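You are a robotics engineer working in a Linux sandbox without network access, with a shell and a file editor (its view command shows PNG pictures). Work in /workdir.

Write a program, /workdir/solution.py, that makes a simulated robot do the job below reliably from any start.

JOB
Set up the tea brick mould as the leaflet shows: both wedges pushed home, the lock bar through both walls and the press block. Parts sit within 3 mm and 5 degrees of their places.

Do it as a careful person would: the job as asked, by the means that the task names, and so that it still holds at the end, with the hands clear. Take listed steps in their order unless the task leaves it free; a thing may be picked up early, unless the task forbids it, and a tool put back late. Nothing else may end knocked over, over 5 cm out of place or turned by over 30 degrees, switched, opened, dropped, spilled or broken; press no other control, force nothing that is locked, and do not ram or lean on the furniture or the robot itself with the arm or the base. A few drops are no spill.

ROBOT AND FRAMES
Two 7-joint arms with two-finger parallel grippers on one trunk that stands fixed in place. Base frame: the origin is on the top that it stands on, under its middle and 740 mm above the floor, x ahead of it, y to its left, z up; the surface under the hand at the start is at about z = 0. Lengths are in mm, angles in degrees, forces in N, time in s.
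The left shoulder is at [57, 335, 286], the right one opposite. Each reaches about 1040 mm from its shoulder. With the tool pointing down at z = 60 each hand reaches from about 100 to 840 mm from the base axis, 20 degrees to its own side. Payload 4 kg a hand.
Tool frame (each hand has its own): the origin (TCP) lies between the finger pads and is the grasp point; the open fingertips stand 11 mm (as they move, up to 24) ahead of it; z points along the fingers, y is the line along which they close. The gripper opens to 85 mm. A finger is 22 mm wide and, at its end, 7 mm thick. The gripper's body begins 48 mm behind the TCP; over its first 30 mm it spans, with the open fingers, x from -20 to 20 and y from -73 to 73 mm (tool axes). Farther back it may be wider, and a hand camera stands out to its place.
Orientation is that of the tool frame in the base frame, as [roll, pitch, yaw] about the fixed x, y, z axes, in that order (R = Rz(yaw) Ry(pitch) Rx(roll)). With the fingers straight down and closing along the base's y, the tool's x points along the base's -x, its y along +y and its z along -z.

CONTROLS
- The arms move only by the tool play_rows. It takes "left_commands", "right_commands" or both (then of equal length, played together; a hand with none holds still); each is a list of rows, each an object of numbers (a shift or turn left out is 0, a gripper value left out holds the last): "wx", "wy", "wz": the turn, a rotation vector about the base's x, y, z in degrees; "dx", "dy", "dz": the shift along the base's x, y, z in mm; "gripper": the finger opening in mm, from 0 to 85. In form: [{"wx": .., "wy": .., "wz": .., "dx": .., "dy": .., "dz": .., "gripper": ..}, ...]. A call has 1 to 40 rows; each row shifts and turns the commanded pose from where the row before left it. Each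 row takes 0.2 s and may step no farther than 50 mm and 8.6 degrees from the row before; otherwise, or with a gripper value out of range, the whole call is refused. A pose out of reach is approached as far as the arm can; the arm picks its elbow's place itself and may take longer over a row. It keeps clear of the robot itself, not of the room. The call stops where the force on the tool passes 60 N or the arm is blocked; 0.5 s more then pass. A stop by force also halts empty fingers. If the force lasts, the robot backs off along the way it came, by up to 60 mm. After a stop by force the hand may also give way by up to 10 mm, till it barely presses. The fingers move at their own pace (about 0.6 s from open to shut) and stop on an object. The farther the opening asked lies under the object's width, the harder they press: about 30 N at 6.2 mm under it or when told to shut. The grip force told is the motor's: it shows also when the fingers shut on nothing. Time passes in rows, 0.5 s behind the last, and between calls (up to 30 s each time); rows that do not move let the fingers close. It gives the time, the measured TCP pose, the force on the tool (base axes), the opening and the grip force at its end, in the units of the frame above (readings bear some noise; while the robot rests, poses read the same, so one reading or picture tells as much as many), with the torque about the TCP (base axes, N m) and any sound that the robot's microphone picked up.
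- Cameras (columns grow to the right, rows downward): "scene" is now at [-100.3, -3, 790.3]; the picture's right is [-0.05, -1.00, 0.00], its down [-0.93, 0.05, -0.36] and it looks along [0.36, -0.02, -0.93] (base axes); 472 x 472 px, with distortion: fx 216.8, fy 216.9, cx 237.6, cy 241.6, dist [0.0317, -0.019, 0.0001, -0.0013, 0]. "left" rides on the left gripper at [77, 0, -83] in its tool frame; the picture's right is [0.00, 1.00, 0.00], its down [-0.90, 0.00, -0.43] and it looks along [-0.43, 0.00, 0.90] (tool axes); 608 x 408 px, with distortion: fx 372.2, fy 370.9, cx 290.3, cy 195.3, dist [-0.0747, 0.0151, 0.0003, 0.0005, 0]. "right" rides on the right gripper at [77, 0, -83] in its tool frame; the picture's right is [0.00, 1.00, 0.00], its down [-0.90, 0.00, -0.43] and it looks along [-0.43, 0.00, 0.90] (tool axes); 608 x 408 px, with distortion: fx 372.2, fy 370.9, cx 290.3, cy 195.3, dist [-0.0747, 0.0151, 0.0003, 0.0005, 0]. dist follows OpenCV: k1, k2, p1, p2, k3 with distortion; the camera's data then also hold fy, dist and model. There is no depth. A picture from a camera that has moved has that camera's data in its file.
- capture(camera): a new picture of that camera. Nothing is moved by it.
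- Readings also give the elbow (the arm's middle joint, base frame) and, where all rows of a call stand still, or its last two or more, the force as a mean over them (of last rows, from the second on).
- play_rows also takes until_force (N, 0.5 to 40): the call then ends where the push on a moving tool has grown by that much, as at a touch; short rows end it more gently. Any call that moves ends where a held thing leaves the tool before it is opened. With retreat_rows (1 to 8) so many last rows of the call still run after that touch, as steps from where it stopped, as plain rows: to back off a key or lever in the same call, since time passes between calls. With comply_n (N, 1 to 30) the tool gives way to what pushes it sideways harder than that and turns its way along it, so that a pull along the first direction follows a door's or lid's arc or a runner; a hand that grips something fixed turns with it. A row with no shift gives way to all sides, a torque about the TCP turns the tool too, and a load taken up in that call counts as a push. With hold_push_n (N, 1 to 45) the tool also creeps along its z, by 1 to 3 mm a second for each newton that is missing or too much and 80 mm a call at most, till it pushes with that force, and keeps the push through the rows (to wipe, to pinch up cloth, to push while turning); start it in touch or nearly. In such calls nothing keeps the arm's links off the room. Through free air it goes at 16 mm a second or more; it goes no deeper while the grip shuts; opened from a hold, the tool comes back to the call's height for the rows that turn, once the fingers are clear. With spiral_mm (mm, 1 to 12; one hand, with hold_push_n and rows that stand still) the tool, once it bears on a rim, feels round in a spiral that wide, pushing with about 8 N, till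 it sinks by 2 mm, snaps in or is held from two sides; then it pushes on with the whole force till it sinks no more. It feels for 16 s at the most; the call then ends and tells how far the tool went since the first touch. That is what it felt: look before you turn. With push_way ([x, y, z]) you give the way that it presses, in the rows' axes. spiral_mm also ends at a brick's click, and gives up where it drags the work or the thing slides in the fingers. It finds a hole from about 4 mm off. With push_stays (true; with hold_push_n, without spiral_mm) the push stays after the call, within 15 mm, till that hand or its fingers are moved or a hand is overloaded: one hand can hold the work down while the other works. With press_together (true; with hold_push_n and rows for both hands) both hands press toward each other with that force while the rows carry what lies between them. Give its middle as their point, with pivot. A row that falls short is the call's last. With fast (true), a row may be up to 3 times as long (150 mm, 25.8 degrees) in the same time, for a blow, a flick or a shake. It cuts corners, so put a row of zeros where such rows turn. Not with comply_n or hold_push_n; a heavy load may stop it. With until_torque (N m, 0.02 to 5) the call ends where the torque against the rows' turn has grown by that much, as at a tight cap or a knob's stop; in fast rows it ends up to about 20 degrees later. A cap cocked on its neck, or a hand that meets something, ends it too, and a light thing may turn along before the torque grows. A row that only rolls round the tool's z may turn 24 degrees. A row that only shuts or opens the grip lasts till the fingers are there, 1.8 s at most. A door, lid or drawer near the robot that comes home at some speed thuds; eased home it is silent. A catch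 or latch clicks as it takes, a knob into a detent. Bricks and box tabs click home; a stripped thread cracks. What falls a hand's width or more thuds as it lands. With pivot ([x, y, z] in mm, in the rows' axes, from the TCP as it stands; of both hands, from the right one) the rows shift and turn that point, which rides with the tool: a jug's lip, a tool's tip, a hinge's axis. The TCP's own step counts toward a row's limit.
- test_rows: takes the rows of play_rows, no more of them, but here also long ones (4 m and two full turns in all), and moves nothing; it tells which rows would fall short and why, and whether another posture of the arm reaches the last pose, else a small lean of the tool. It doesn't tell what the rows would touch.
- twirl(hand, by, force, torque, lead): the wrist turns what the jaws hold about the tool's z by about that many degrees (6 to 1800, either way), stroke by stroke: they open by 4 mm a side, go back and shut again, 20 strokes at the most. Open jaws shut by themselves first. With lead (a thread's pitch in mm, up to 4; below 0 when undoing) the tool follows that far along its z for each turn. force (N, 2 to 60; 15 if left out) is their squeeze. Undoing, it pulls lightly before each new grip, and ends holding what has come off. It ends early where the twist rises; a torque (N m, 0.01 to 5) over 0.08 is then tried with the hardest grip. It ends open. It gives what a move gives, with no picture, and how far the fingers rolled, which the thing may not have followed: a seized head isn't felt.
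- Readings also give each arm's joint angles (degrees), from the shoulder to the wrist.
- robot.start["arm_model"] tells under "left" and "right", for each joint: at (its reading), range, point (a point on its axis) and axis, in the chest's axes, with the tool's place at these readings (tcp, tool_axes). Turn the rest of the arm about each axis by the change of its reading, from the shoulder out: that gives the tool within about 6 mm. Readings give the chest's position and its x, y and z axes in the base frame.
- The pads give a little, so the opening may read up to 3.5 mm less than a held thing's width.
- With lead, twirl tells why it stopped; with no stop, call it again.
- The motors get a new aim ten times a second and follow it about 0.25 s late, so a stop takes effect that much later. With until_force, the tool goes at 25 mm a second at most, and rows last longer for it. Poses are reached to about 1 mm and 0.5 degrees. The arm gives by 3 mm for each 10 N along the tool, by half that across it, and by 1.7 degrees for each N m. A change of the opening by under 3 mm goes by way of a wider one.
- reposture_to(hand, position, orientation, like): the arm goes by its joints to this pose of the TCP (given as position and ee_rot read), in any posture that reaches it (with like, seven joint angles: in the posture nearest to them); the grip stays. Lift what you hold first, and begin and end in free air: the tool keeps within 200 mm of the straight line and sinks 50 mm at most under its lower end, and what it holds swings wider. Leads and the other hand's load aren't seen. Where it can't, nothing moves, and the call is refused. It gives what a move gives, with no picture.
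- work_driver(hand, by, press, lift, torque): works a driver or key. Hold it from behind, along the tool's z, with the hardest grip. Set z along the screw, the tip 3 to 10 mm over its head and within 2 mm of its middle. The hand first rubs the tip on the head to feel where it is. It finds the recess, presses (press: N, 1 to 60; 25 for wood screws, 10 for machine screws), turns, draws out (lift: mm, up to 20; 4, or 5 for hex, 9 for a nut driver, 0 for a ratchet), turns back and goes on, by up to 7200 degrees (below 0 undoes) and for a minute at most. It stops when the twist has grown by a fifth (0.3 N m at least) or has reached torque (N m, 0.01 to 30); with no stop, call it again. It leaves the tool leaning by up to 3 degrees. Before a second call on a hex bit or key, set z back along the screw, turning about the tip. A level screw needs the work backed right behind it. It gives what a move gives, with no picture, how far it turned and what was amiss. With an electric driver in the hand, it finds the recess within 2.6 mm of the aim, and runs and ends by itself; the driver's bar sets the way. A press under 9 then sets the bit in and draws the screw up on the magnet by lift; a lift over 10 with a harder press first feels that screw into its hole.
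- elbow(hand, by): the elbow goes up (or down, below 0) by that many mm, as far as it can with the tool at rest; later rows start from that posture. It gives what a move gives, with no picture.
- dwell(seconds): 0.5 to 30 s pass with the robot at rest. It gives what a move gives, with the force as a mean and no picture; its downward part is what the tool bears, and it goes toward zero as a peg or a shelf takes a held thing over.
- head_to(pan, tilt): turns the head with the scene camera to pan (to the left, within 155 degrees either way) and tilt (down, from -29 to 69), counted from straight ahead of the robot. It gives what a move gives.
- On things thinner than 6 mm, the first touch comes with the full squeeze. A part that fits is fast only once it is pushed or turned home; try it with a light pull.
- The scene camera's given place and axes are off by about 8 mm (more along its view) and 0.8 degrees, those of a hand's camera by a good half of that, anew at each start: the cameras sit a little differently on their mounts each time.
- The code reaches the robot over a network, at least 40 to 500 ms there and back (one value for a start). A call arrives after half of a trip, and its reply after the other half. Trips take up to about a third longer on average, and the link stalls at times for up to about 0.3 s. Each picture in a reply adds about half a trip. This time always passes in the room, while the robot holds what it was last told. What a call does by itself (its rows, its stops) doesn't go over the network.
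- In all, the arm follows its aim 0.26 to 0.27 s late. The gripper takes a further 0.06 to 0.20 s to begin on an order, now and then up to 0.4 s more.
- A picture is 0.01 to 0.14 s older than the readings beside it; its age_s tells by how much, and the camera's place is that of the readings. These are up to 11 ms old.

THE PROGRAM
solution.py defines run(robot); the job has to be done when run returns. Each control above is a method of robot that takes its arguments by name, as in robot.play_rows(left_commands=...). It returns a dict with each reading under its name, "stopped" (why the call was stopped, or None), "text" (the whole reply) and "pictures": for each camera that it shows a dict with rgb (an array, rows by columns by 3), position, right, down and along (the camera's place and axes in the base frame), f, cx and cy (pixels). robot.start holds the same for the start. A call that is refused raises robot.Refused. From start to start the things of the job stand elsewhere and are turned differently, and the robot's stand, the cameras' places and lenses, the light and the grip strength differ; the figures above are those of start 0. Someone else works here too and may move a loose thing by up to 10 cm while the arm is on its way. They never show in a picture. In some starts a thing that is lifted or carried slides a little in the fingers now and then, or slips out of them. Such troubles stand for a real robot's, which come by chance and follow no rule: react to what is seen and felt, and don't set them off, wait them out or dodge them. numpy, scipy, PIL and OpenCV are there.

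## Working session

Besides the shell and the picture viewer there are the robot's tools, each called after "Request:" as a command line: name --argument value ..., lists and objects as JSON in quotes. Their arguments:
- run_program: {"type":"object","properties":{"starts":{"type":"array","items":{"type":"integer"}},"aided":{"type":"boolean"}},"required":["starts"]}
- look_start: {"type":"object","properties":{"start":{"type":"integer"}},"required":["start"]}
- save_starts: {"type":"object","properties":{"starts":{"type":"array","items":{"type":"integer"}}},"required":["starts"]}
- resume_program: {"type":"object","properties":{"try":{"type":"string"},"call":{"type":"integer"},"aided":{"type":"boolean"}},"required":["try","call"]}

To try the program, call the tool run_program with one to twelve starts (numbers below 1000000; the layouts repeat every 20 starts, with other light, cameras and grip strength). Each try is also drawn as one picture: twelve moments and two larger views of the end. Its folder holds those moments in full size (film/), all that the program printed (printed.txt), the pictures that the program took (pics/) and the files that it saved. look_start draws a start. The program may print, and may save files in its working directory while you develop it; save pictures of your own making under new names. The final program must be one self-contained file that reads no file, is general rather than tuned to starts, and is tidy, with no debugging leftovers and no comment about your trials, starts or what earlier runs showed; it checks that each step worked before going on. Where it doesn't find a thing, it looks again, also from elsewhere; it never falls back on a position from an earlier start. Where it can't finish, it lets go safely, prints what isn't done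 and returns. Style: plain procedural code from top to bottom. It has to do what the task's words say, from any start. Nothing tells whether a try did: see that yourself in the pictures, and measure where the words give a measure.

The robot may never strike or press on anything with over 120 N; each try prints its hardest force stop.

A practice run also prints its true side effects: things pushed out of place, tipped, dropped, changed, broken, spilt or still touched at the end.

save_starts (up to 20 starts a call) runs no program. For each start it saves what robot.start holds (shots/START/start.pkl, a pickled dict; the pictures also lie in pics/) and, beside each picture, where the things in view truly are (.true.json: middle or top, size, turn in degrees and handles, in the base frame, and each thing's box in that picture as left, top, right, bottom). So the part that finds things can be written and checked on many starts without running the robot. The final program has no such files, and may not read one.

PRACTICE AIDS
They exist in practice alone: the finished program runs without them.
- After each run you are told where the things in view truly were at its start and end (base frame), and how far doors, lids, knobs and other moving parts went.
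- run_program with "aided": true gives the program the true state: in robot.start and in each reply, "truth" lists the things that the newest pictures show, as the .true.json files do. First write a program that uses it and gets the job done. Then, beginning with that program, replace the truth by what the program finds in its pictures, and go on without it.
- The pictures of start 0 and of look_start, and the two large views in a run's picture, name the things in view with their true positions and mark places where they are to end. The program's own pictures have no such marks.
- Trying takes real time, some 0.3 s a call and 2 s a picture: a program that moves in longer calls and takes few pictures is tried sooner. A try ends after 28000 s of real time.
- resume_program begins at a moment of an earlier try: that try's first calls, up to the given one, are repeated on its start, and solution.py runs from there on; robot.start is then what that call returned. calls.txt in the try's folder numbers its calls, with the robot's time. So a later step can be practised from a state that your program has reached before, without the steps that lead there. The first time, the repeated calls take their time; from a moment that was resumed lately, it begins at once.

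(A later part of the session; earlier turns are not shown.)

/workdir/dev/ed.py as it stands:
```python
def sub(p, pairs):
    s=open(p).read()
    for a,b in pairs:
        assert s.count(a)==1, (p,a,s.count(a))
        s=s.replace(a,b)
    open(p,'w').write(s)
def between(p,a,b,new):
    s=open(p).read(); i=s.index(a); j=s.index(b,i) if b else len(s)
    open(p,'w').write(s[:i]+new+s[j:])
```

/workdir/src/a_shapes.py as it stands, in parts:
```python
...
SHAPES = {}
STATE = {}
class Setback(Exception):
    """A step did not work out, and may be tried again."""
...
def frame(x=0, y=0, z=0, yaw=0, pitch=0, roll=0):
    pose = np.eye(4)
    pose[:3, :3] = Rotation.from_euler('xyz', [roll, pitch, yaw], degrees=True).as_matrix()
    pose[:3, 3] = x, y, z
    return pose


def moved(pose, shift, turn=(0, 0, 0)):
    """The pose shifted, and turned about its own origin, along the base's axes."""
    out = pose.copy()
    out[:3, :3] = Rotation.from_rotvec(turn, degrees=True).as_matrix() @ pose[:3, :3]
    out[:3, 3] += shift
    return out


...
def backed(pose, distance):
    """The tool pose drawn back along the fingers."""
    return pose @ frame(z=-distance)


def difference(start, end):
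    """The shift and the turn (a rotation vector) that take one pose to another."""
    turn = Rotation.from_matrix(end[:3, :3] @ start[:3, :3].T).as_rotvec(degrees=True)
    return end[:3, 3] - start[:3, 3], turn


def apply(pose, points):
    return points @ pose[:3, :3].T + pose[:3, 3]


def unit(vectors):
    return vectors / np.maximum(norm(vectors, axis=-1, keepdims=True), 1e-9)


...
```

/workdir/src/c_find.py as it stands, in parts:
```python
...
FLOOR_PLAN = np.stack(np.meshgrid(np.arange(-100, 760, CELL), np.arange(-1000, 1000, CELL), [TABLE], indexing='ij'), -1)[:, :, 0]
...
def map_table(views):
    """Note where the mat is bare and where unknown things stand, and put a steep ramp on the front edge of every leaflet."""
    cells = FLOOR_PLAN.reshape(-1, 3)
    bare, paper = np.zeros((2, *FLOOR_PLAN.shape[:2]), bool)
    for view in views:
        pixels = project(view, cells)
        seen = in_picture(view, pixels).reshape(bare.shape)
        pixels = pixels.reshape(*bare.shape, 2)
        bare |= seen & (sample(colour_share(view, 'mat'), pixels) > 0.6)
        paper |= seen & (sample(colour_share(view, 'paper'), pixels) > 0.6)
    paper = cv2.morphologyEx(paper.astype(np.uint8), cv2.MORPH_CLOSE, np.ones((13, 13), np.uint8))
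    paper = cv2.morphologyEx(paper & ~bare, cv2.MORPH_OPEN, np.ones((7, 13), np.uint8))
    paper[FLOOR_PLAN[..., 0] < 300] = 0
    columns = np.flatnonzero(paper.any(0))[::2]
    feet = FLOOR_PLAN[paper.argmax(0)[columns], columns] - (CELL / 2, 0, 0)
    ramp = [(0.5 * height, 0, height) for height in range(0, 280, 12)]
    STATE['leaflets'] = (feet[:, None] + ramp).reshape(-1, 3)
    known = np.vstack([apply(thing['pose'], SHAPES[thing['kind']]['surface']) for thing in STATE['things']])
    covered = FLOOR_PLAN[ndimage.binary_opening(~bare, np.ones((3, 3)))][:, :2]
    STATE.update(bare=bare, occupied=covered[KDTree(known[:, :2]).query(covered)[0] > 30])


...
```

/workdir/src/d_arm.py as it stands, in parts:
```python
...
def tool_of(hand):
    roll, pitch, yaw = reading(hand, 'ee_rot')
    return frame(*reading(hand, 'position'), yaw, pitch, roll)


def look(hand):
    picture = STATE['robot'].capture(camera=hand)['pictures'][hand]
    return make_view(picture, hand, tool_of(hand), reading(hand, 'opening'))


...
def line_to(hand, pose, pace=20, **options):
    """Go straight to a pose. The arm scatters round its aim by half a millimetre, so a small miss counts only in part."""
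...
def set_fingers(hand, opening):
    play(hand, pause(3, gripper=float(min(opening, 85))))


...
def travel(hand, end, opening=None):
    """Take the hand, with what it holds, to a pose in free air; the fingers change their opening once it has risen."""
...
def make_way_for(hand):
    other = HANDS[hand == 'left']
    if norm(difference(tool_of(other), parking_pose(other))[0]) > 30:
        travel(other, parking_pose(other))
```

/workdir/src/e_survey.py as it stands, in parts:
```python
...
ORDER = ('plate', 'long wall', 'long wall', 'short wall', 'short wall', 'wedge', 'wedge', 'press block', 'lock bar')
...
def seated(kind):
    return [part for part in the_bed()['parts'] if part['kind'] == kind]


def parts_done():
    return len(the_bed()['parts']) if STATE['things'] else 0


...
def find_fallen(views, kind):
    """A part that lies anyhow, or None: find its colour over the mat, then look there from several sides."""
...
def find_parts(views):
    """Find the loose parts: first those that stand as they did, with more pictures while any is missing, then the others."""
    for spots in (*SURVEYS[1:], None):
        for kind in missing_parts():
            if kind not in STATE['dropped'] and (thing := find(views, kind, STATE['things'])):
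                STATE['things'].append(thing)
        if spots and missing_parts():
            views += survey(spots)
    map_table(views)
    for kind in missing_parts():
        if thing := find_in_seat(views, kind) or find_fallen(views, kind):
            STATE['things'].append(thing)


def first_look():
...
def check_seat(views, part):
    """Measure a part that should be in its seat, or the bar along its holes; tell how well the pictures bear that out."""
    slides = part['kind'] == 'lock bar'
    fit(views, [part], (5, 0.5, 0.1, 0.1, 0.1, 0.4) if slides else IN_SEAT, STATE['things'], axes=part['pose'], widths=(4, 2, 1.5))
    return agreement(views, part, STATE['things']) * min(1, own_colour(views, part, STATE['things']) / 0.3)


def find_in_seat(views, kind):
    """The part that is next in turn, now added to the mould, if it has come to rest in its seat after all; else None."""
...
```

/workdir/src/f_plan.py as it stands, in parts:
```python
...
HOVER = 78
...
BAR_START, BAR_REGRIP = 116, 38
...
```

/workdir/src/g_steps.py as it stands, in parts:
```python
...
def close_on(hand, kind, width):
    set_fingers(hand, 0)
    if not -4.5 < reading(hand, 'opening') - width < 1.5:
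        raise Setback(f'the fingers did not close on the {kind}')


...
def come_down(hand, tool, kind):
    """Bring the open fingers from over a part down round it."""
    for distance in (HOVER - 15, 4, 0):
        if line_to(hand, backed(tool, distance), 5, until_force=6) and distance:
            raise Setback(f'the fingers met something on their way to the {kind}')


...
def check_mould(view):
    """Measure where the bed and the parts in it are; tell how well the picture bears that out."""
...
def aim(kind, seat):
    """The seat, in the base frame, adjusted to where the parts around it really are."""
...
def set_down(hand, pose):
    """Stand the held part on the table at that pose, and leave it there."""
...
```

```bash
cd /workdir && cat src/g_steps.py; cat dev/stress.py dev/debug.py build.py lg.sh
```

```text
# ---------------------------------------------------------------- picking and seating

# How far a held part may be off if it has kept its place in the fingers, if it has slid down, and if it was pushed about.
HELD_FAST, SLID, PUSHED = (0.2, 0.3, 0.1, 0.1, 0.1, 0.4), (0.2, 0.3, 4, 0.2, 4, 0.4), (4, 0.3, 4, 0.2, 8, 0.4)
# Heights over the seat at which a part first meets a narrow gap, the highest first.
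ENTRIES = {'plate': (2.7,), 'long wall': (7.8,), 'short wall': (64,), 'wedge': (20,), 'press block': (41.5, 13.5)}
# Where to try next, in mm across the way in, when a part does not enter.
SEARCH = [(0, 0), (0, 0), (0.8, 0), (-0.8, 0), (0, 0.8), (0, -0.8), (0, 0), (0.9, 0.9), (-0.9, -0.9), (0.9, -0.9), (-0.9, 0.9),
          (1.6, 0), (-1.6, 0), (0, 1.6), (0, -1.6)]
BAR_SEARCH = [(0, 0), (0, 3), (0, -3), (0, 6), (3, 0), (-3, 0), (0, -6), (0, 9)]


def close_on(hand, kind, width):
    set_fingers(hand, 0)
    if not -4.5 < reading(hand, 'opening') - width < 1.5:
        raise Setback(f'the fingers did not close on the {kind}')


def let_go(hand):
    set_fingers(hand, STATE['load'].pop(hand)['width'] + 7)


def rise(hand, height):
    line_to(hand, raised(tool_of(hand), height), 5, until_force=12)


def come_down(hand, tool, kind):
    """Bring the open fingers from over a part down round it."""
    for distance in (HOVER - 15, 4, 0):
        if line_to(hand, backed(tool, distance), 5, until_force=6) and distance:
            raise Setback(f'the fingers met something on their way to the {kind}')


def pick(plan):
    """Take the part and lift it. Returns False, with the hand still open, if it lies otherwise than was planned for."""
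    hand, thing, width = plan['hand'], plan['thing'], plan['width']
    planned = thing['pose']
    make_way_for(hand)
    travel(hand, backed(taking_pose(planned, plan), HOVER), plan['opening'])
    views = [look(hand)]
    if thing.get('handled'):
        fit(views, [thing], (1.5, 1.5, 0.2, 0.2, 0.2, 1.5), STATE['things'])
    else:
        fit_either_way(views, thing, STATE['things'], 24)
    if agreement(views, thing, STATE['things']) < 0.5:
        raise Setback(f"the {thing['kind']} is not where it was")
    if max(map(norm, difference(planned, thing['pose']))) > 5:
        return False
    tool = taking_pose(thing['pose'], plan)
    come_down(hand, tool, thing['kind'])
    close_on(hand, thing['kind'], width)
    shift, turn = difference(np.eye(4), inv(tool) @ tool_of(hand))
    in_hand = inv(plan['grip'] @ frame(shift[0], 0, shift[2], pitch=turn[1]))
    STATE['load'][hand] = dict(thing=thing, width=width, in_hand=in_hand, gripped=in_hand, origin=thing['pose'])
    rise(hand, 45)
    return True


def check_load(hand, view):
    """Measure how the part sits in the fingers; tell how well the picture bears that out.

    The part is taken to sit as it was gripped unless another pose fits the picture clearly better.
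    """
    load, tool, results = STATE['load'][hand], view['tool'], []
    others = without(STATE['things'], load['thing'])
    level = frame(yaw=np.degrees(np.arctan2(-tool[0, 1], tool[1, 1])))
    for start, spread, reach, handicap in (('gripped', HELD_FAST, 0, 0), ('in_hand', HELD_FAST, 0, 0.04),
                                           ('in_hand', SLID, 16, 0.08), ('in_hand', PUSHED, 24, 0.2)):
        trial = dict(load['thing'], pose=tool @ load[start])
        fit([view], [trial], spread, others, axes=level, reach=reach)
        score = agreement([view], trial, others)
        results.append((score - handicap, score, trial['pose']))
    _, score, load['thing']['pose'] = max(results, key=lambda result: result[0])
    load['in_hand'] = inv(tool) @ load['thing']['pose']
    return score


def check_mould(view):
    """Measure where the bed and the parts in it are; tell how well the picture bears that out."""
    bed = the_bed()
    fit([view], [bed], (3, 3, 0.02, 0.01, 0.01, 2), STATE['things'], widths=(4, 2, 1.5))
    if agreement([view], bed, STATE['things']) < 0.6:
        fit([view], [bed], ON_TABLE, STATE['things'], reach=30)
    fit([view], bed['parts'], IN_SEAT, STATE['things'], axes=bed['pose'], widths=(3, 2, 1.5))
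    return agreement([view], bed, STATE['things'])


def on_bed(thing, point):
    return apply(inv(the_bed()['pose']) @ thing['pose'], np.array(point, float))


def aim(kind, seat):
    """The seat, in the base frame, adjusted to where the parts around it really are."""
    seat = seat.copy()
    walls = sorted(seated('long wall'), key=lambda wall: on_bed(wall, (0, 0, 0))[1])
    if kind == 'short wall':
        near, far = (max((on_bed(wall, (x, -2.5, 72)) for x in (-48.2, 48.2)), key=lambda end: end[0] * seat[0, 3]) for wall in walls)
        seat = moved(seat, 0, (0, 0, np.degrees(np.arctan2(near[0] - far[0], far[1] - near[1]))))
        seat[:2, 3] = (near + far)[:2] / 2
    elif kind == 'wedge':
        face = on_bed(walls[int(seat[1, 3] > 0)], (0, 7.4, 35))[1]
        seat[1, 3] = face + np.sign(face) * 8.5
    elif kind == 'press block':
        seat[0, 3] = np.mean([on_bed(wall, (0, 0, 36))[0] for wall in seated('short wall')])
        seat[1, 3] = np.mean([on_bed(wall, (0, 0, 72))[1] for wall in walls])
    elif kind == 'lock bar':
        near, far = (on_bed(wall, (0, 0, 57.15)) for wall in walls)
        seat = moved(seat, 0, (0, 0, np.degrees(np.arctan2(near[0] - far[0], far[1] - near[1]))))
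        seat[0, 3] = (near + far)[0] / 2
    return the_bed()['pose'] @ seat


def take_aim(hand, seat):
    """Look at the mould and the held part; give the tool pose that has the part in its seat."""
    view, load = look(hand), STATE['load'][hand]
    if check_load(hand, view) < 0.4:
        raise Setback(f"the {load['thing']['kind']} has shifted in the fingers")
    if check_mould(view) < 0.5:
        raise Setback('the bed is not where it was')
    return aim(load['thing']['kind'], seat) @ inv(load['in_hand'])


def height_over(hand, pose):
    return tool_of(hand)[2, 3] - pose[2, 3]


def lower_into_seat(hand, kind, goal):
    """Bring the held part down through each narrow gap, feeling its way; tell whether it is surely all the way down."""
    home = take_aim(hand, goal['seat'])
    outward = goal['pose'][:3, 1] * (kind == 'wedge')
    line_to(hand, moved(raised(home, height_over(hand, home) - 3), 2.5 * outward), 4, until_force=5)
    for entry in ENTRIES[kind]:
        line_to(hand, moved(raised(home, entry + 4), 2.5 * outward), 4, until_force=5)
        for offset in SEARCH:
            home = moved(take_aim(hand, goal['seat']), the_bed()['pose'][:3, :2] @ offset + 1.2 * outward)
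            line_to(hand, raised(home, entry + 2), 1, until_force=4)
            line_to(hand, raised(home, entry - 5), 1, until_force=4)
            if height_over(hand, home) < max(entry - 2.5, 1.3):
                break
            rise(hand, 4)
        else:
            raise Setback(f'the {kind} does not go in')
    if goal['short']:
        return False
    home = moved(home, -1.2 * outward)
    if height_over(hand, home) > 5:
        line_to(hand, raised(home, 3), 4, until_force=8)
    line_to(hand, raised(home, -5), 1, until_force=6)
    if height_over(hand, home) > 8:
        raise Setback(f'the {kind} does not come down to its seat')
    return height_over(hand, home) < 1.5


def push_home(hand, part, force):
    """Press on top of a part with the shut fingertips, and feel that it has gone all the way down."""
    seat, around = aim(part['kind'], part['seat']), obstacles(hand, part)
    length, width, top = SHAPES[part['kind']]['corners'].max(0)
    tool = inv(seat) @ tool_of(hand)
    tool[1:3, 3] = -finger_reach(0) * tool[1:3, 2]
    tool[0, 3] = np.clip(tool[0, 3], -20, 20) - finger_reach(0) * tool[0, 2]
    for offset in range(18):
        pads = apply(tool, pad_points(0)) + (0, offset, 0)
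        over = (abs(pads[:, :2]) < (length, width)).all(1)
        home = seat @ moved(tool, (0, offset, top + 0.5 - pads[over, 2].min(initial=20)))
        if clearance(raised(home, -1), 0, around) > 0.3:
            break
    line_to(hand, raised(home, height_over(hand, home)))
    set_fingers(hand, 0)
    line_to(hand, raised(home, WEDGE_SHORT + 4), 5, until_force=5)
    line_to(hand, raised(home, -14), 2, until_force=force)
    line_to(hand, raised(home, 4), 3)
    line_to(hand, raised(home, -4), 1, until_force=4)
    if abs(height_over(hand, home)) > 2.5:
        raise Setback(f"the {part['kind']} does not go home")
    rise(hand, 60)


def thread_bar(hand, goal):
    """Slide the held bar through the near wall and the block, the hand giving way to the holes."""
    home = take_aim(hand, goal['seat'])
    outward = aim('lock bar', goal['seat'])[:3, 0] * goal['side']
    across = np.transpose([np.cross(outward, (0, 0, 1)), (0, 0, 1)])
    for offset in BAR_SEARCH:
        line_to(hand, moved(home, BAR_START * outward + across @ offset), 4, until_force=5)
        line_to(hand, moved(home, BAR_REGRIP * outward + across @ offset), 3, until_force=6, comply_n=1)
        out = difference(home, tool_of(hand))[0] @ outward
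        if out < BAR_REGRIP + 6:
            return
        line_to(hand, moved(tool_of(hand), (BAR_START - out) * outward), 4, comply_n=1)
    raise Setback('the lock bar does not go in')


def centre_bar(plan):
    """Take the threaded bar by its end and push it on, till it stands out equally from both walls."""
    hand, goal, bar = plan['hand'], plan['goal'], seated('lock bar')[0]
    make_way_for(hand)
    for _ in range(5):
        seat = aim('lock bar', goal['seat'])
        home = seat @ frame(goal['side'] * BAR_REGRIP) @ plan['grip']
        rest = seat[:3, 0] * (seat[:3, 0] @ difference(seat, bar['pose'])[0])
        travel(hand, backed(moved(home, rest), HOVER), plan['width'] + 8)
        view = look(hand)
        if check_mould(view) < 0.4 or check_seat([view], bar) < 0.45:
            raise Setback('the lock bar is not to be seen in the mould')
        seat = aim('lock bar', goal['seat'])
        home = seat @ frame(goal['side'] * BAR_REGRIP) @ plan['grip']
        rest = seat[:3, 0] * (seat[:3, 0] @ difference(seat, bar['pose'])[0])
        if norm(rest) < 1.5:
            return
        come_down(hand, moved(home, rest), 'lock bar')
        close_on(hand, 'lock bar', plan['width'])
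        start = tool_of(hand)
        line_to(hand, moved(start, -rest), 3, until_force=8, comply_n=1)
        bar['pose'] = moved(bar['pose'], seat[:3, 0] * (seat[:3, 0] @ difference(start, tool_of(hand))[0]))
        set_fingers(hand, plan['width'] + 8)
        line_to(hand, backed(tool_of(hand), HOVER), 5, until_force=12)
    raise Setback('the lock bar does not go through')


def set_down(hand, pose):
    """Stand the held part on the table at that pose, and leave it there."""
    load = STATE['load'][hand]
    travel(hand, raised(pose, 80) @ inv(load['in_hand']))
    check_load(hand, look(hand))
    tool = pose @ inv(load['in_hand'])
    if not line_to(hand, raised(tool, 5), 5, until_force=4):
        line_to(hand, raised(tool, -6), 1, until_force=3)
    let_go(hand)
    load['thing'].update(pose=pose, handled=True)
    STATE['dropped'].add(load['thing']['kind'])
    rise(hand, 70)


def carry(plan):
    """Take the part just picked to its goal. Tell whether it is seated now."""
    hand, thing, goal, kind = plan['hand'], plan['thing'], plan['goal'], plan['thing']['kind']
    if 'seat' not in goal:
        set_down(hand, goal['pose'])
        return False
    travel(hand, way_in(kind, goal, plan['grip'])[0])
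    down = thread_bar(hand, goal) if kind == 'lock bar' else lower_into_seat(hand, kind, goal)
    let_go(hand)
    rise(hand, 60)
    thing['seat'] = goal['seat']
    if kind != 'lock bar':
        thing['pose'] = aim(kind, goal['seat'])
        if kind == 'wedge' or not down:
            push_home(hand, thing, 28 if kind == 'wedge' else 10)
        view = look(hand)
        if check_mould(view) < 0.4 or (kind != 'wedge' and check_seat([view], thing) < 0.45):
            raise Setback(f'the {kind} is not to be seen in its seat')
    the_bed()['parts'].append(thing)
    return True


def push_clear(thing):
    """Push a part that leaves the fingers no room out into the open."""
    for hand, tool, shift in itertools.islice(pushes(thing), 1):
        STATE['failed'][hand].append(tool)
        STATE['dropped'].add(thing['kind'])
        make_way_for(hand)
        travel(hand, backed(tool, HOVER), 7)
        set_fingers(hand, 0)
        come_down(hand, tool, thing['kind'])
        line_to(hand, moved(tool, shift), 3, until_force=7)
        line_to(hand, moved(tool_of(hand), -4 * unit(shift)), 3, until_force=7)


def seat_part(kind):
    for _ in range(10):
        choices = loose_parts(kind)
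        plan = next_carry(choices)
        if not plan:
            push_clear(choices[0])
            raise Setback(f'the {kind} lay where no grip brings it to its seat')
        STATE['plan'] = plan
        failed = STATE['failed'][plan['hand']]
        failed.append(plan['thing']['pose'] @ plan['grip'])
        done = pick(plan) and carry(plan)
        failed.pop()
        if done:
            return
    raise Setback(f'the {kind} does not get to its seat')


# ---------------------------------------------------------------- the job

MOST_ATTEMPTS = 7


def start_high():
    for hand in HANDS:
        line_to(hand, raised(tool_of(hand), 400 - tool_of(hand)[2, 3]), 40)
    for hand in HANDS:
        swing_to(hand, overhead_pose(330, 450 * SIDE[hand]))


def free_hands():
    """Put back whatever a hand still holds, and lift both hands clear."""
    for hand in HANDS:
        load = STATE['load'].get(hand)
        if load:
            rise(hand, max(0, 100 - load['thing']['pose'][2, 3]))
            set_down(hand, load['origin'])
        elif tool_of(hand)[2, 3] < 150 or reading(hand, 'opening') < 5:
            set_fingers(hand, reading(hand, 'opening') + 7)
            rise(hand, 70)


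def lower_loads():
    """Lower whatever could not be put back till it rests on something, and let go of it there."""
    for hand in list(STATE['load']):
        line_to(hand, raised(tool_of(hand), -tool_of(hand)[2, 3]), 5, until_force=4)
        let_go(hand)
        rise(hand, 70)


def park_hands():
    for hand in HANDS:
        make_way_for(hand)


def build_mould():
    free_hands()
    if STATE['calibrated']:
        look_again()
    else:
        first_look()
    for kind in ORDER[parts_done():]:
        seat_part(kind)
    centre_bar(STATE['plan'])


def worked(step):
    try:
        step()
    except Setback as setback:
        print('Setback:', setback)
        return False
    return True


def fresh_state(robot):
    return dict(robot=robot, reply=robot.start, things=[], load={}, leaflets=np.zeros((0, 3)), calibrated=False,
                dropped=set(), failed={hand: [] for hand in HANDS}, aim={hand: np.eye(4) for hand in HANDS})


def run(robot):
    build_shapes()
    STATE.update(fresh_state(robot))
    worked(start_high)
    setbacks = []
    while not worked(build_mould):
        setbacks.append(parts_done())
        if setbacks.count(parts_done()) == MOST_ATTEMPTS:
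            print('Not done:', ', '.join(ORDER[parts_done():]) or 'centring the lock bar')
            break
    else:
        print('The mould is set up.')
    for step in (free_hands, lower_loads, park_hands):
        worked(step)


# deliberate drops over and beside the mould (development only)
import os
_rng = np.random.default_rng(int.from_bytes(os.urandom(4), 'big'))
_carry, _dropped = carry, []
def carry(plan):
    kind, hand = plan['thing']['kind'], plan['hand']
    step = parts_done()
    if 'seat' in plan['goal'] and step not in _dropped:
        _dropped.append(step)
        if _rng.random() < _CHANCE:
            end = way_in(kind, plan['goal'], plan['grip'])[0]
            back = unit((tool_of(hand) - end)[:3, 3] * (1, 1, 0))
            pose = moved(end, back * _rng.uniform(0, 90) + (*_rng.normal(0, 12, 2), _rng.uniform(10, 35)), (0, 0, _rng.normal(0, 10)))
            if route(hand, tool_of(hand), pose, plan['width'], STATE['load'][hand]) and leeway(hand, pose) > 0:
                travel(hand, pose)
                log('######## DROP', kind, _six(inv(the_bed()['pose']) @ plan['thing']['pose']))
                del STATE['load'][hand]; STATE['dropped'].add(kind)
                set_fingers(hand, plan['width'] + 7)
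                raise Setback('deliberate drop')
    return _carry(plan)
_CHANCE = 0.7
_trace('find_anyhow', lambda r, v, k, known, spot: f"{k} spot {spot} " + (f"{_six(r['pose'])} {r['score']:.2f}" if r else 'None') + ' truth ' + str([(t['centre'], t['yaw'], t['tilt']) for t in STATE['truth'] or [] if NAMES_.get(t['name']) == k]) + (f" middle {middle_of(r)}" if r else ''))
NAMES_ = {'iron mould bed': 'bed', 'brass pattern plate': 'plate', 'long mould wall': 'long wall', 'short mould wall': 'short wall', 'dark wedge': 'wedge', 'press block': 'press block', 'steel lock bar': 'lock bar'}
_ff = find_fallen
def find_fallen(views, kind):
    _STATES['fallen', _N[0]] = dict(_state(), kind=kind, n_views=len(views))
    return _ff(views, kind)


# ======== development only ========
import warnings; warnings.simplefilter('ignore')
import pickle, time, traceback, copy, functools
np.set_printoptions(precision=1, suppress=True, linewidth=300)
_LOG = open('log.txt', 'w'); _VIEWS = []; _N = [0]
def log(*a): print(f"[{_N[0]} {STATE['reply']['time']:.0f}s]", *a, file=_LOG, flush=True)
def _six(T): return np.r_[T[:3, 3], Rotation.from_matrix(T[:3, :3]).as_euler('xyz', degrees=True)]
def _state(): return copy.deepcopy({k: v for k, v in STATE.items() if k not in ('robot', 'reply', 'truth')})
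class _Robot:
    def __init__(self, robot): self.r = robot; self.start = robot.start; self.Refused = robot.Refused
    def __getattr__(self, name):
        def f(**kw):
            try: out = getattr(self.r, name)(**kw)
            except self.Refused as e:
                _N[0] += 1; log('   !! REFUSED', name, kw if name != 'play_rows' else '', e); raise
            _N[0] += 1
            if name == 'capture':
                _VIEWS.append(dict(n=_N[0], pic=out['pictures'][kw['camera']], hand=kw['camera'], tool=tool_of(kw['camera']), opening=reading(kw['camera'], 'opening'), truth=out.get('truth')))
                STATE['truth'] = out.get('truth')
            elif name != 'test_rows':
                h = kw.get('hand') or ('left' if 'left_commands' in kw else 'right')
                extra = [l for l in out['text'].split('\n') if l.strip() and not l.startswith(('left_', 'right_', 'time', 'chest', 'head', 'truth', 'left joints', 'right joints', 'stopped in row'))]
                st = out['stopped']
                if st and 'the force on the tool changed' in st: st = 'touch'
                if st or extra: log('   !!', name, st, out[h + '_wrist_force'], extra)
            return out
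        return f
def _trace(name, show):
    fn = globals()[name]
    def g(*a, **k):
        try: r = fn(*a, **k)
        except Setback as e:
            log(name, 'SETBACK', e); raise
        s = show(r, *a, **k)
        if s: log(name, s)
        return r
    globals()[name] = g
def _snap():
    if _VIEWS: _VIEWS[-1].update(things=[dict(kind=t['kind'], pose=t['pose'].copy(), placed=not is_loose(t)) for t in STATE['things']], mount=dict(STATE['mount']))
    return ''
def _err(h, pose): return np.concatenate(difference(pose, tool_of(h)))
def _onbed(t): return _six(inv(t['seat']) @ inv(the_bed()['pose']) @ t['pose'])
def _list(): return '\n' + '\n'.join(f"      {t['kind']} {_six(t['pose'])} {t['score']:.2f}" for t in STATE['things'] if 'seat' not in t)
_trace('line_to', lambda r, h, pose, *a, **k: f"{a} {k} err {_err(h, pose)} F {reading(h, 'wrist_force')} op {reading(h, 'opening')}")
_trace('travel', lambda r, h, pose, *a, **k: f"{h} {_six(pose)} dq {np.abs(np.array(reading(h, 'joint angles')) - joints_for(h, pose)).max():.0f}")
_trace('set_fingers', lambda r, h, o: f"{o:.1f} -> {reading(h, 'opening')} grip {reading(h, 'grip_force')} F {reading(h, 'wrist_force')}")
_trace('check_load', lambda r, h, *a: f"{r:.2f} in_hand {_six(STATE['load'][h]['in_hand'])}" + _snap())
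_trace('check_mould', lambda r, *a: f"{r:.2f} bed {_six(the_bed()['pose'])[[0, 1, 5]]} " + ' '.join(f"{t['kind'][:2]}{_onbed(t)}" for t in the_bed()['parts'][-2:]) + _snap())
_trace('check_seat', lambda r, v, t: len(v) == 1 and f"{t['kind']} {r:.2f} colour {own_colour(v, t, STATE['things']):.2f} {_onbed(t)}" + _snap())
_trace('find_in_seat', lambda r, v, k: r and f"{k} parts {parts_done()}")
_trace('push_clear', lambda r, t: 'done')
_trace('centre_bar', lambda r, p: 'done')
_trace('first_look', lambda r: _list() + str([np.concatenate(difference(NOMINAL_MOUNT, STATE['mount'][h])) for h in HANDS]) + _snap())
_trace('look_again', lambda r: _list() + _snap())
_trace('find_mould', lambda r, v: f"{r} {_six(the_bed()['pose'])}")
def _planned(p, choices):
    _STATES[_N[0]] = _state(); kind = choices[0]['kind']
    if not p: return '==== NO PLAN ' + kind + str(_six(choices[0]['pose']))
    return f"==== {kind} {p['hand']} grip {_six(p['grip'])} roll {p['roll']} op {p['opening']:.0f} cost {p['cost']:.1f} " + (f"seat {p['goal']['short']}" if 'seat' in p['goal'] else f"stage {_six(p['goal']['pose'])}")
_STATES = {}
_trace('next_carry', _planned)
_trace('pick', lambda r, p: f"{r}")
_trace('carry', lambda r, p: f"{r}")
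_trace('fit_either_way', lambda r, v, t, o, reach=0: reach and f"{t['kind']} {r:.2f} {_six(t['pose'])}" + _snap())
_run = run
def run(robot):
    t0 = time.time()
    try: _run(_Robot(robot))
    except Exception:
        traceback.print_exc(file=_LOG); print('CRASH', traceback.format_exc()[-300:])
    log('real time', time.time() - t0, 'cpu', time.process_time()); _LOG.close()
    pickle.dump(dict(views=_VIEWS, states=_STATES, state=_state()), open('views.pkl', 'wb'))
import glob,sys
s=''.join(open(f).read() for f in sorted(glob.glob('/workdir/src/*.py')))
for extra in sys.argv[1:]: s+=open(f'/workdir/dev/{extra}.py').read()
open('/workdir/solution.py','w').write(s); compile(s,'solution.py','exec'); print(len(s.splitlines()),'lines')
#!/bin/bash
# usage: lg.sh run from to [pattern]
grep -v "^ *File\|^    " runs/$1/log.txt | sed -E 's/ +/ /g; s/\[ /[/g; s/ \]/]/g; s/\{\} //; s/\{.until_force.: ([0-9]+)\}/uf\1/; s/line_to/L/; s/!! play_rows/!!/; s/-0\. /0 /g; s/\. / /g' | awk -v a=$2 -v b=$3 '{n=substr($1,2)+0; if (n>=a && n<=b) print}' | grep -E "${4:-.}" | cut -c1-${W:-200}
```

```bash
cd /workdir && cat dev/t4.py dev/t8.py dev/t9.py dev/ed.py dev/data.py; ls runs
```

```text
exec(open('/workdir/dev/data.py').read())
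F=pickle.load(open('dev/survey_fit.pkl','rb'))
for n in map(int,sys.argv[1:]):
    views,_,t=survey_data(n); STATE['mount'],things=F[n]
    map_table(views); STATE['things']=things; things[0]['parts']=[]; assert things[0]['kind']=='bed'
    line=''; t0=time.time()
    for kind in ORDER:
        line+=' '+kind[:2]+':'
        while True:
            p=next_carry(loose_parts(kind))
            if not p:
                line+='NONE'; x=[x for x in things if x['kind']==kind and is_loose(x)][0]; g=seats_for(kind)[0]; x.update(pose=g['pose'],seat=g['seat']); things[0]['parts'].append(x); break
            x=p['thing']; g=p['grip']; a=taking_pose(x['pose'],p); b=way_in(kind,p['goal'],g)[0]
            r=route(p['hand'],raised(a,45),b,p['width'],dict(thing=x,in_hand=inv(g)))
            r0=route(p['hand'],parking_pose(p['hand']),backed(a,HOVER),min(85,p['width']+16))
            line+=f"{p['hand'][0]}{p['cost']:.0f}t{np.degrees(np.arccos(-g[2,2])):.0f}"+(' NOROUTE' if r is None else f'h{max(q[0][2,3] for q in r):.0f}/{len(r)}'+(f"R{p['roll']}" if p['roll'] else ''))+(' NOROUTE0' if r0 is None else '')
            x['pose']=p['goal']['pose']
            if 'seat' in p['goal']: x['seat']=p['goal']['seat']; things[0]['parts'].append(x); break
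            line+='>'
    print(n,round(time.time()-t0),line,flush=True)
exec(open('/workdir/dev/data.py').read())
def six(T): return np.round(np.r_[T[:3, 3], Rotation.from_matrix(T[:3, :3]).as_euler('xyz', degrees=True)])
import warnings; warnings.simplefilter('ignore')
for a in sys.argv[1:]:
    run,_,n=a.partition(':')
    D=pickle.load(open(f'/workdir/runs/{run}/views.pkl','rb')); STATE.update(D['states'][int(n)] if n else D['state']); STATE['failed']={h:[] for h in HANDS}
    kind=ORDER[parts_done()]
    for step in range(6):
        t0=time.time(); ch=loose_parts(kind); p=next_carry(ch)
        if p:
            print(a,kind,f'{time.time()-t0:.0f}s',p['hand'],'grip',six(p['grip']),p['roll'],p['opening'],round(p['cost'],1),'seat' if 'seat' in p['goal'] else six(p['goal']['pose']),flush=True)
            if 'seat' in p['goal']: break
            p['thing']['pose']=p['goal']['pose']
        else:
            t1=time.time(); q=next(pushes(ch[0]),None)
            print(a,kind,f'{t1-t0:.0f}s no plan; push {time.time()-t1:.0f}s',q and (q[0],six(q[1]),q[2].round()),'from',centre_of(ch[0]).round(),flush=True)
            if not q: break
            ch[0]['pose']=moved(ch[0]['pose'],q[2]-5*unit(q[2]))
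exec(open('/workdir/dev/data.py').read())
cv2.setNumThreads(1)
F=pickle.load(open('dev/survey_fit.pkl','rb'))
for n in map(int,sys.argv[1:]):
    views,true,t=survey_data(n); STATE['mount'],things=F[n]; map_table(views); line=''; t0=time.time()
    known=[]
    for kind,c in WANTED.items():
        for _ in range(c):
            x=find(views,kind,known)
            if not x: line+=' MISSING '+kind; continue
            known.append(x); g=min((y for y in true if y['kind']==kind),key=lambda y:norm(y['pose'][:2,3]-x['pose'][:2,3]))
            e=norm(g['pose'][:2,3]-x['pose'][:2,3]); a=wrap(yaw_of(x['pose'])-yaw_of(g['pose']))
            if kind not in('wedge','long wall'): a=wrap(2*a)/2
            if e>8 or abs(a)>3: line+=f' {kind}(e{e:.0f} a{a:.0f})'
    line+=f' {time.time()-t0:.0f}s ranks'
    cells = lattice((0, -600, 3), (660, 600, 130), 6)
    mat = ndimage.binary_closing(STATE['bare'], np.ones((45, 45)))
    for x in things[1:]:
        kind=x['kind']
        votes = sum(colour_votes(view, kind, without(things,x), cells) for view in views)
        votes = ndimage.gaussian_filter(np.maximum(votes, 0) ** 2, 1.5) * np.exp(-norm(cells - centre_of(things[0]), axis=3) / 300)
        votes[~mat[tuple(((cells - FLOOR_PLAN[0, 0]) // CELL).astype(int).T[:2])].T] = 0
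        for r in range(8):
            spot = cells.reshape(-1, 3)[votes.argmax()]; votes[norm(cells - spot, axis=3) < 60] = 0
            if norm(spot-centre_of(x))<0.3*SHAPES[kind]['radius']+30: break
        line+=f' {kind[:2]}{r}'
    print(n,line,flush=True)
def sub(p, pairs):
    s=open(p).read()
    for a,b in pairs:
        assert s.count(a)==1, (p,a,s.count(a))
        s=s.replace(a,b)
    open(p,'w').write(s)
def between(p,a,b,new):
    s=open(p).read(); i=s.index(a); j=s.index(b,i) if b else len(s)
    open(p,'w').write(s[:i]+new+s[j:])
import glob,pickle,sys,time
import numpy as np
np.set_printoptions(precision=2,suppress=True,linewidth=170)
for f in sorted(glob.glob('/workdir/src/*.py')): exec(compile(open(f).read(),f,'exec'))
build_shapes(); STATE.update(failed={h:[] for h in HANDS},dropped=set(),load={})
NAMES={'iron mould bed':('bed',0),'brass pattern plate':('plate',0),'long mould wall':('long wall',0),'short mould wall':('short wall',90),'dark wedge':('wedge',0),'press block':('press block',0),'steel lock bar':('lock bar',90)}
def true_things(truth):
    return [dict(kind=NAMES[t['name']][0],pose=frame(t['centre'][0],t['centre'][1],TABLE,t['yaw']+NAMES[t['name']][1])) for t in truth if t['name'] in NAMES]
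def old_view(s):
    T=np.eye(4); T[:3,3],T[:3,:3]=s['pose']
    v=make_view(s['pic'],s['hand'],T,s['opening']); v['rgb']=s['pic']['rgb']; return v
def survey_data(n):
    d=pickle.load(open(sorted(glob.glob(f'/workdir/runs/0[01][089]_start{n}/shots.pkl'))[0],'rb'))
    import json
    t=json.load(open(f'/workdir/shots/{n}/pics/000_scene.true.json'))['things']
    STATE['mount']={h:NOMINAL_MOUNT.copy() for h in HANDS}
    return [old_view(s) for s in d['shots']],true_things(t),t
def draw(view,things,k=2,flip=True):
    im=cv2.resize(np.clip(view['image'],0,255).astype(np.uint8)[:,:,::-1],None,fx=k,fy=k,interpolation=cv2.INTER_CUBIC)
    for t in things:
        w,px,ac=visible_edges(view,t,things)
        for q in px: cv2.circle(im,tuple(np.round((q*k+(k-1)/2)*16).astype(int)),12,(0,0,255),-1,cv2.LINE_AA,4)
    return im[::-1,::-1] if flip else im
def yaw_of(T): return np.degrees(np.arctan2(T[1,0],T[0,0]))
002_start1
003_start1
004_start1
005_start1
006_start1
007_start1
008_start0
008_start2
008_start3
009_start1
009_start10
009_start11
009_start4
009_start5
009_start6
009_start7
009_start8
009_start9
010_start12
010_start13
010_start14
010_start15
010_start16
010_start17
010_start18
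010_start19
011_start9
012_start9
013_start9
014_start9
015_start9
016_start1
016_start7
016_start9
017_start9
018_start9
019_start9
020_start20
020_start21
020_start22
020_start23
020_start24
020_start25
020_start26
020_start27
020_start28
020_start30
020_start31
020_start32
021_start29
021_start33
021_start34
021_start35
021_start36
021_start37
021_start38
021_start39
021_start44
022_start33
023_start45
023_start47
023_start49
023_start51
023_start53
023_start54
023_start56
023_start58
```

```bash
cd /workdir && python - <<'E'
exec(open('dev/ed.py').read())
sub('src/c_find.py',[('''    """Note where the mat is bare and where unknown things stand, and put a steep ramp on the front edge of every leaflet."""''','''    """Note where the mat is bare, and put a steep ramp on the front edge of every leaflet."""'''),
('''    STATE['leaflets'] = (feet[:, None] + ramp).reshape(-1, 3)
    known = np.vstack([apply(thing['pose'], SHAPES[thing['kind']]['surface']) for thing in STATE['things']])
    covered = FLOOR_PLAN[ndimage.binary_opening(~bare, np.ones((3, 3)))][:, :2]
    STATE.update(bare=bare, occupied=covered[KDTree(known[:, :2]).query(covered)[0] > 30])
''','''    STATE.update(bare=bare, leaflets=(feet[:, None] + ramp).reshape(-1, 3))


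def map_strangers():
    """Note where the mat is covered by something other than the known things."""
    known = np.vstack([apply(thing['pose'], SHAPES[thing['kind']]['surface']) for thing in STATE['things']])
    covered = FLOOR_PLAN[ndimage.binary_opening(~STATE['bare'], np.ones((3, 3)))][:, :2]
    STATE['occupied'] = covered[KDTree(known[:, :2]).query(covered)[0] > 30]
''')])
sub('src/e_survey.py',[('''        if thing := find_in_seat(views, kind) or find_fallen(views, kind):
            STATE['things'].append(thing)
''','''        if thing := find_in_seat(views, kind) or find_fallen(views, kind):
            STATE['things'].append(thing)
    map_strangers()
''')])
sub('dev/t4.py',[("things[0]['parts']=[];","map_strangers(); things[0]['parts']=[];")])
sub('dev/t8.py',[("    kind=ORDER[parts_done()]\n","    map_strangers(); kind=ORDER[parts_done()]\n")])
E
export OMP_NUM_THREADS=1 OPENBLAS_NUM_THREADS=1
(timeout 560 python dev/t4.py 0 3 4 > /tmp/t4a.txt 2>&1 &) ; timeout 560 python dev/t4.py 6 8 17; cat /tmp/t4a.txt
```

```text
6 17  pl:r0t0h120/3 lo:l-1t0h159/3 lo:l-1t0h159/4 sh:r-1t0h136/4 sh:r1t10h136/3 we:r1t0h143/3 we:l5t50h150/5>l1t0h143/3 pr:l-1t0h158/3 lo:l2t0h133/4
8 15  pl:r0t0h120/3 lo:l-1t0h159/3 lo:l-1t0h159/4 sh:l-1t0h136/4 sh:r-1t0h136/4 we:l1t0h143/4 we:l2t30h121/4>l1t0h143/4 pr:l-1t0h158/4 lo:l2t0h133/3
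17 20  pl:r0t0h120/3 lo:l-1t0h159/3 lo:l-1t0h159/4 sh:l-1t0h136/4 sh:l4t10h139/4 we:r1t0h143/3 we:l3t40h150/5>l1t0h143/3 pr:l-1t0h158/3 lo:l2t0h133/3
0 31  pl:r0t0h120/3 lo:r-1t0h159/3 lo:r-1t0h159/3 sh:l-1t0h136/4 sh:r1t10h139/3R-5 we:r1t0h143/3 we:l3t40h150/5>r1t0h143/4 pr:l-0t0h158/3 lo:r2t0h133/3
3 17  pl:l0t0h120/3>r3t20h120/3 lo:r1t25h157/3 lo:l5t30h180/4 sh:l3t20h141/4 sh:l4t20h141/5 we:l2t10h143/3 we:l12t25h141/4 pr:r1t20h157/6 lo:l3t10h136/3
```

```bash
cd /workdir && cat /tmp/t4a.txt && python - <<'E'
exec(open('dev/ed.py').read())
between('src/g_steps.py','def centre_bar(plan):','def set_down(','''def second_grip(plan, bar):
    """The tool pose that takes the threaded bar by its end, and by how much the bar is still off centre."""
    seat = aim('lock bar', plan['goal']['seat'])
    rest = seat[:3, 0] * (seat[:3, 0] @ difference(seat, bar['pose'])[0])
    return moved(seat @ frame(plan['goal']['side'] * BAR_REGRIP) @ plan['grip'], rest), rest


def centre_bar(plan):
    """Take the threaded bar by its end and push it on, till it stands out equally from both walls."""
    hand, bar = plan['hand'], seated('lock bar')[0]
    make_way_for(hand)
    for _ in range(5):
        travel(hand, backed(second_grip(plan, bar)[0], HOVER), plan['width'] + 8)
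        view = look(hand)
        if check_mould(view) < 0.4 or check_seat([view], bar) < 0.45:
            raise Setback('the lock bar is not to be seen in the mould')
        tool, rest = second_grip(plan, bar)
        if norm(rest) < 1.5:
            return
        come_down(hand, tool, 'lock bar')
        close_on(hand, 'lock bar', plan['width'])
        start = tool_of(hand)
        line_to(hand, moved(start, -rest), 3, until_force=8, comply_n=1)
        bar['pose'] = moved(bar['pose'], unit(rest) * (unit(rest) @ difference(start, tool_of(hand))[0]))
        set_fingers(hand, plan['width'] + 8)
        line_to(hand, backed(tool_of(hand), HOVER), 5, until_force=12)
    raise Setback('the lock bar does not go through')


''')
E
python build.py debug stress
```

```text
0 31  pl:r0t0h120/3 lo:r-1t0h159/3 lo:r-1t0h159/3 sh:l-1t0h136/4 sh:r1t10h139/3R-5 we:r1t0h143/3 we:l3t40h150/5>r1t0h143/4 pr:l-0t0h158/3 lo:r2t0h133/3
3 17  pl:l0t0h120/3>r3t20h120/3 lo:r1t25h157/3 lo:l5t30h180/4 sh:l3t20h141/4 sh:l4t20h141/5 we:l2t10h143/3 we:l12t25h141/4 pr:r1t20h157/6 lo:l3t10h136/3
4 26  pl:r0t0h120/3 lo:l-1t0h159/3 lo:l-1t0h159/4 sh:r-1t0h136/4 sh:l0t10h120/5>l-1t0h136/4 we:l1t0h143/4 we:l1t0h143/4 pr:l-1t0h158/3 lo:r2t0h133/5
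1760 lines
```

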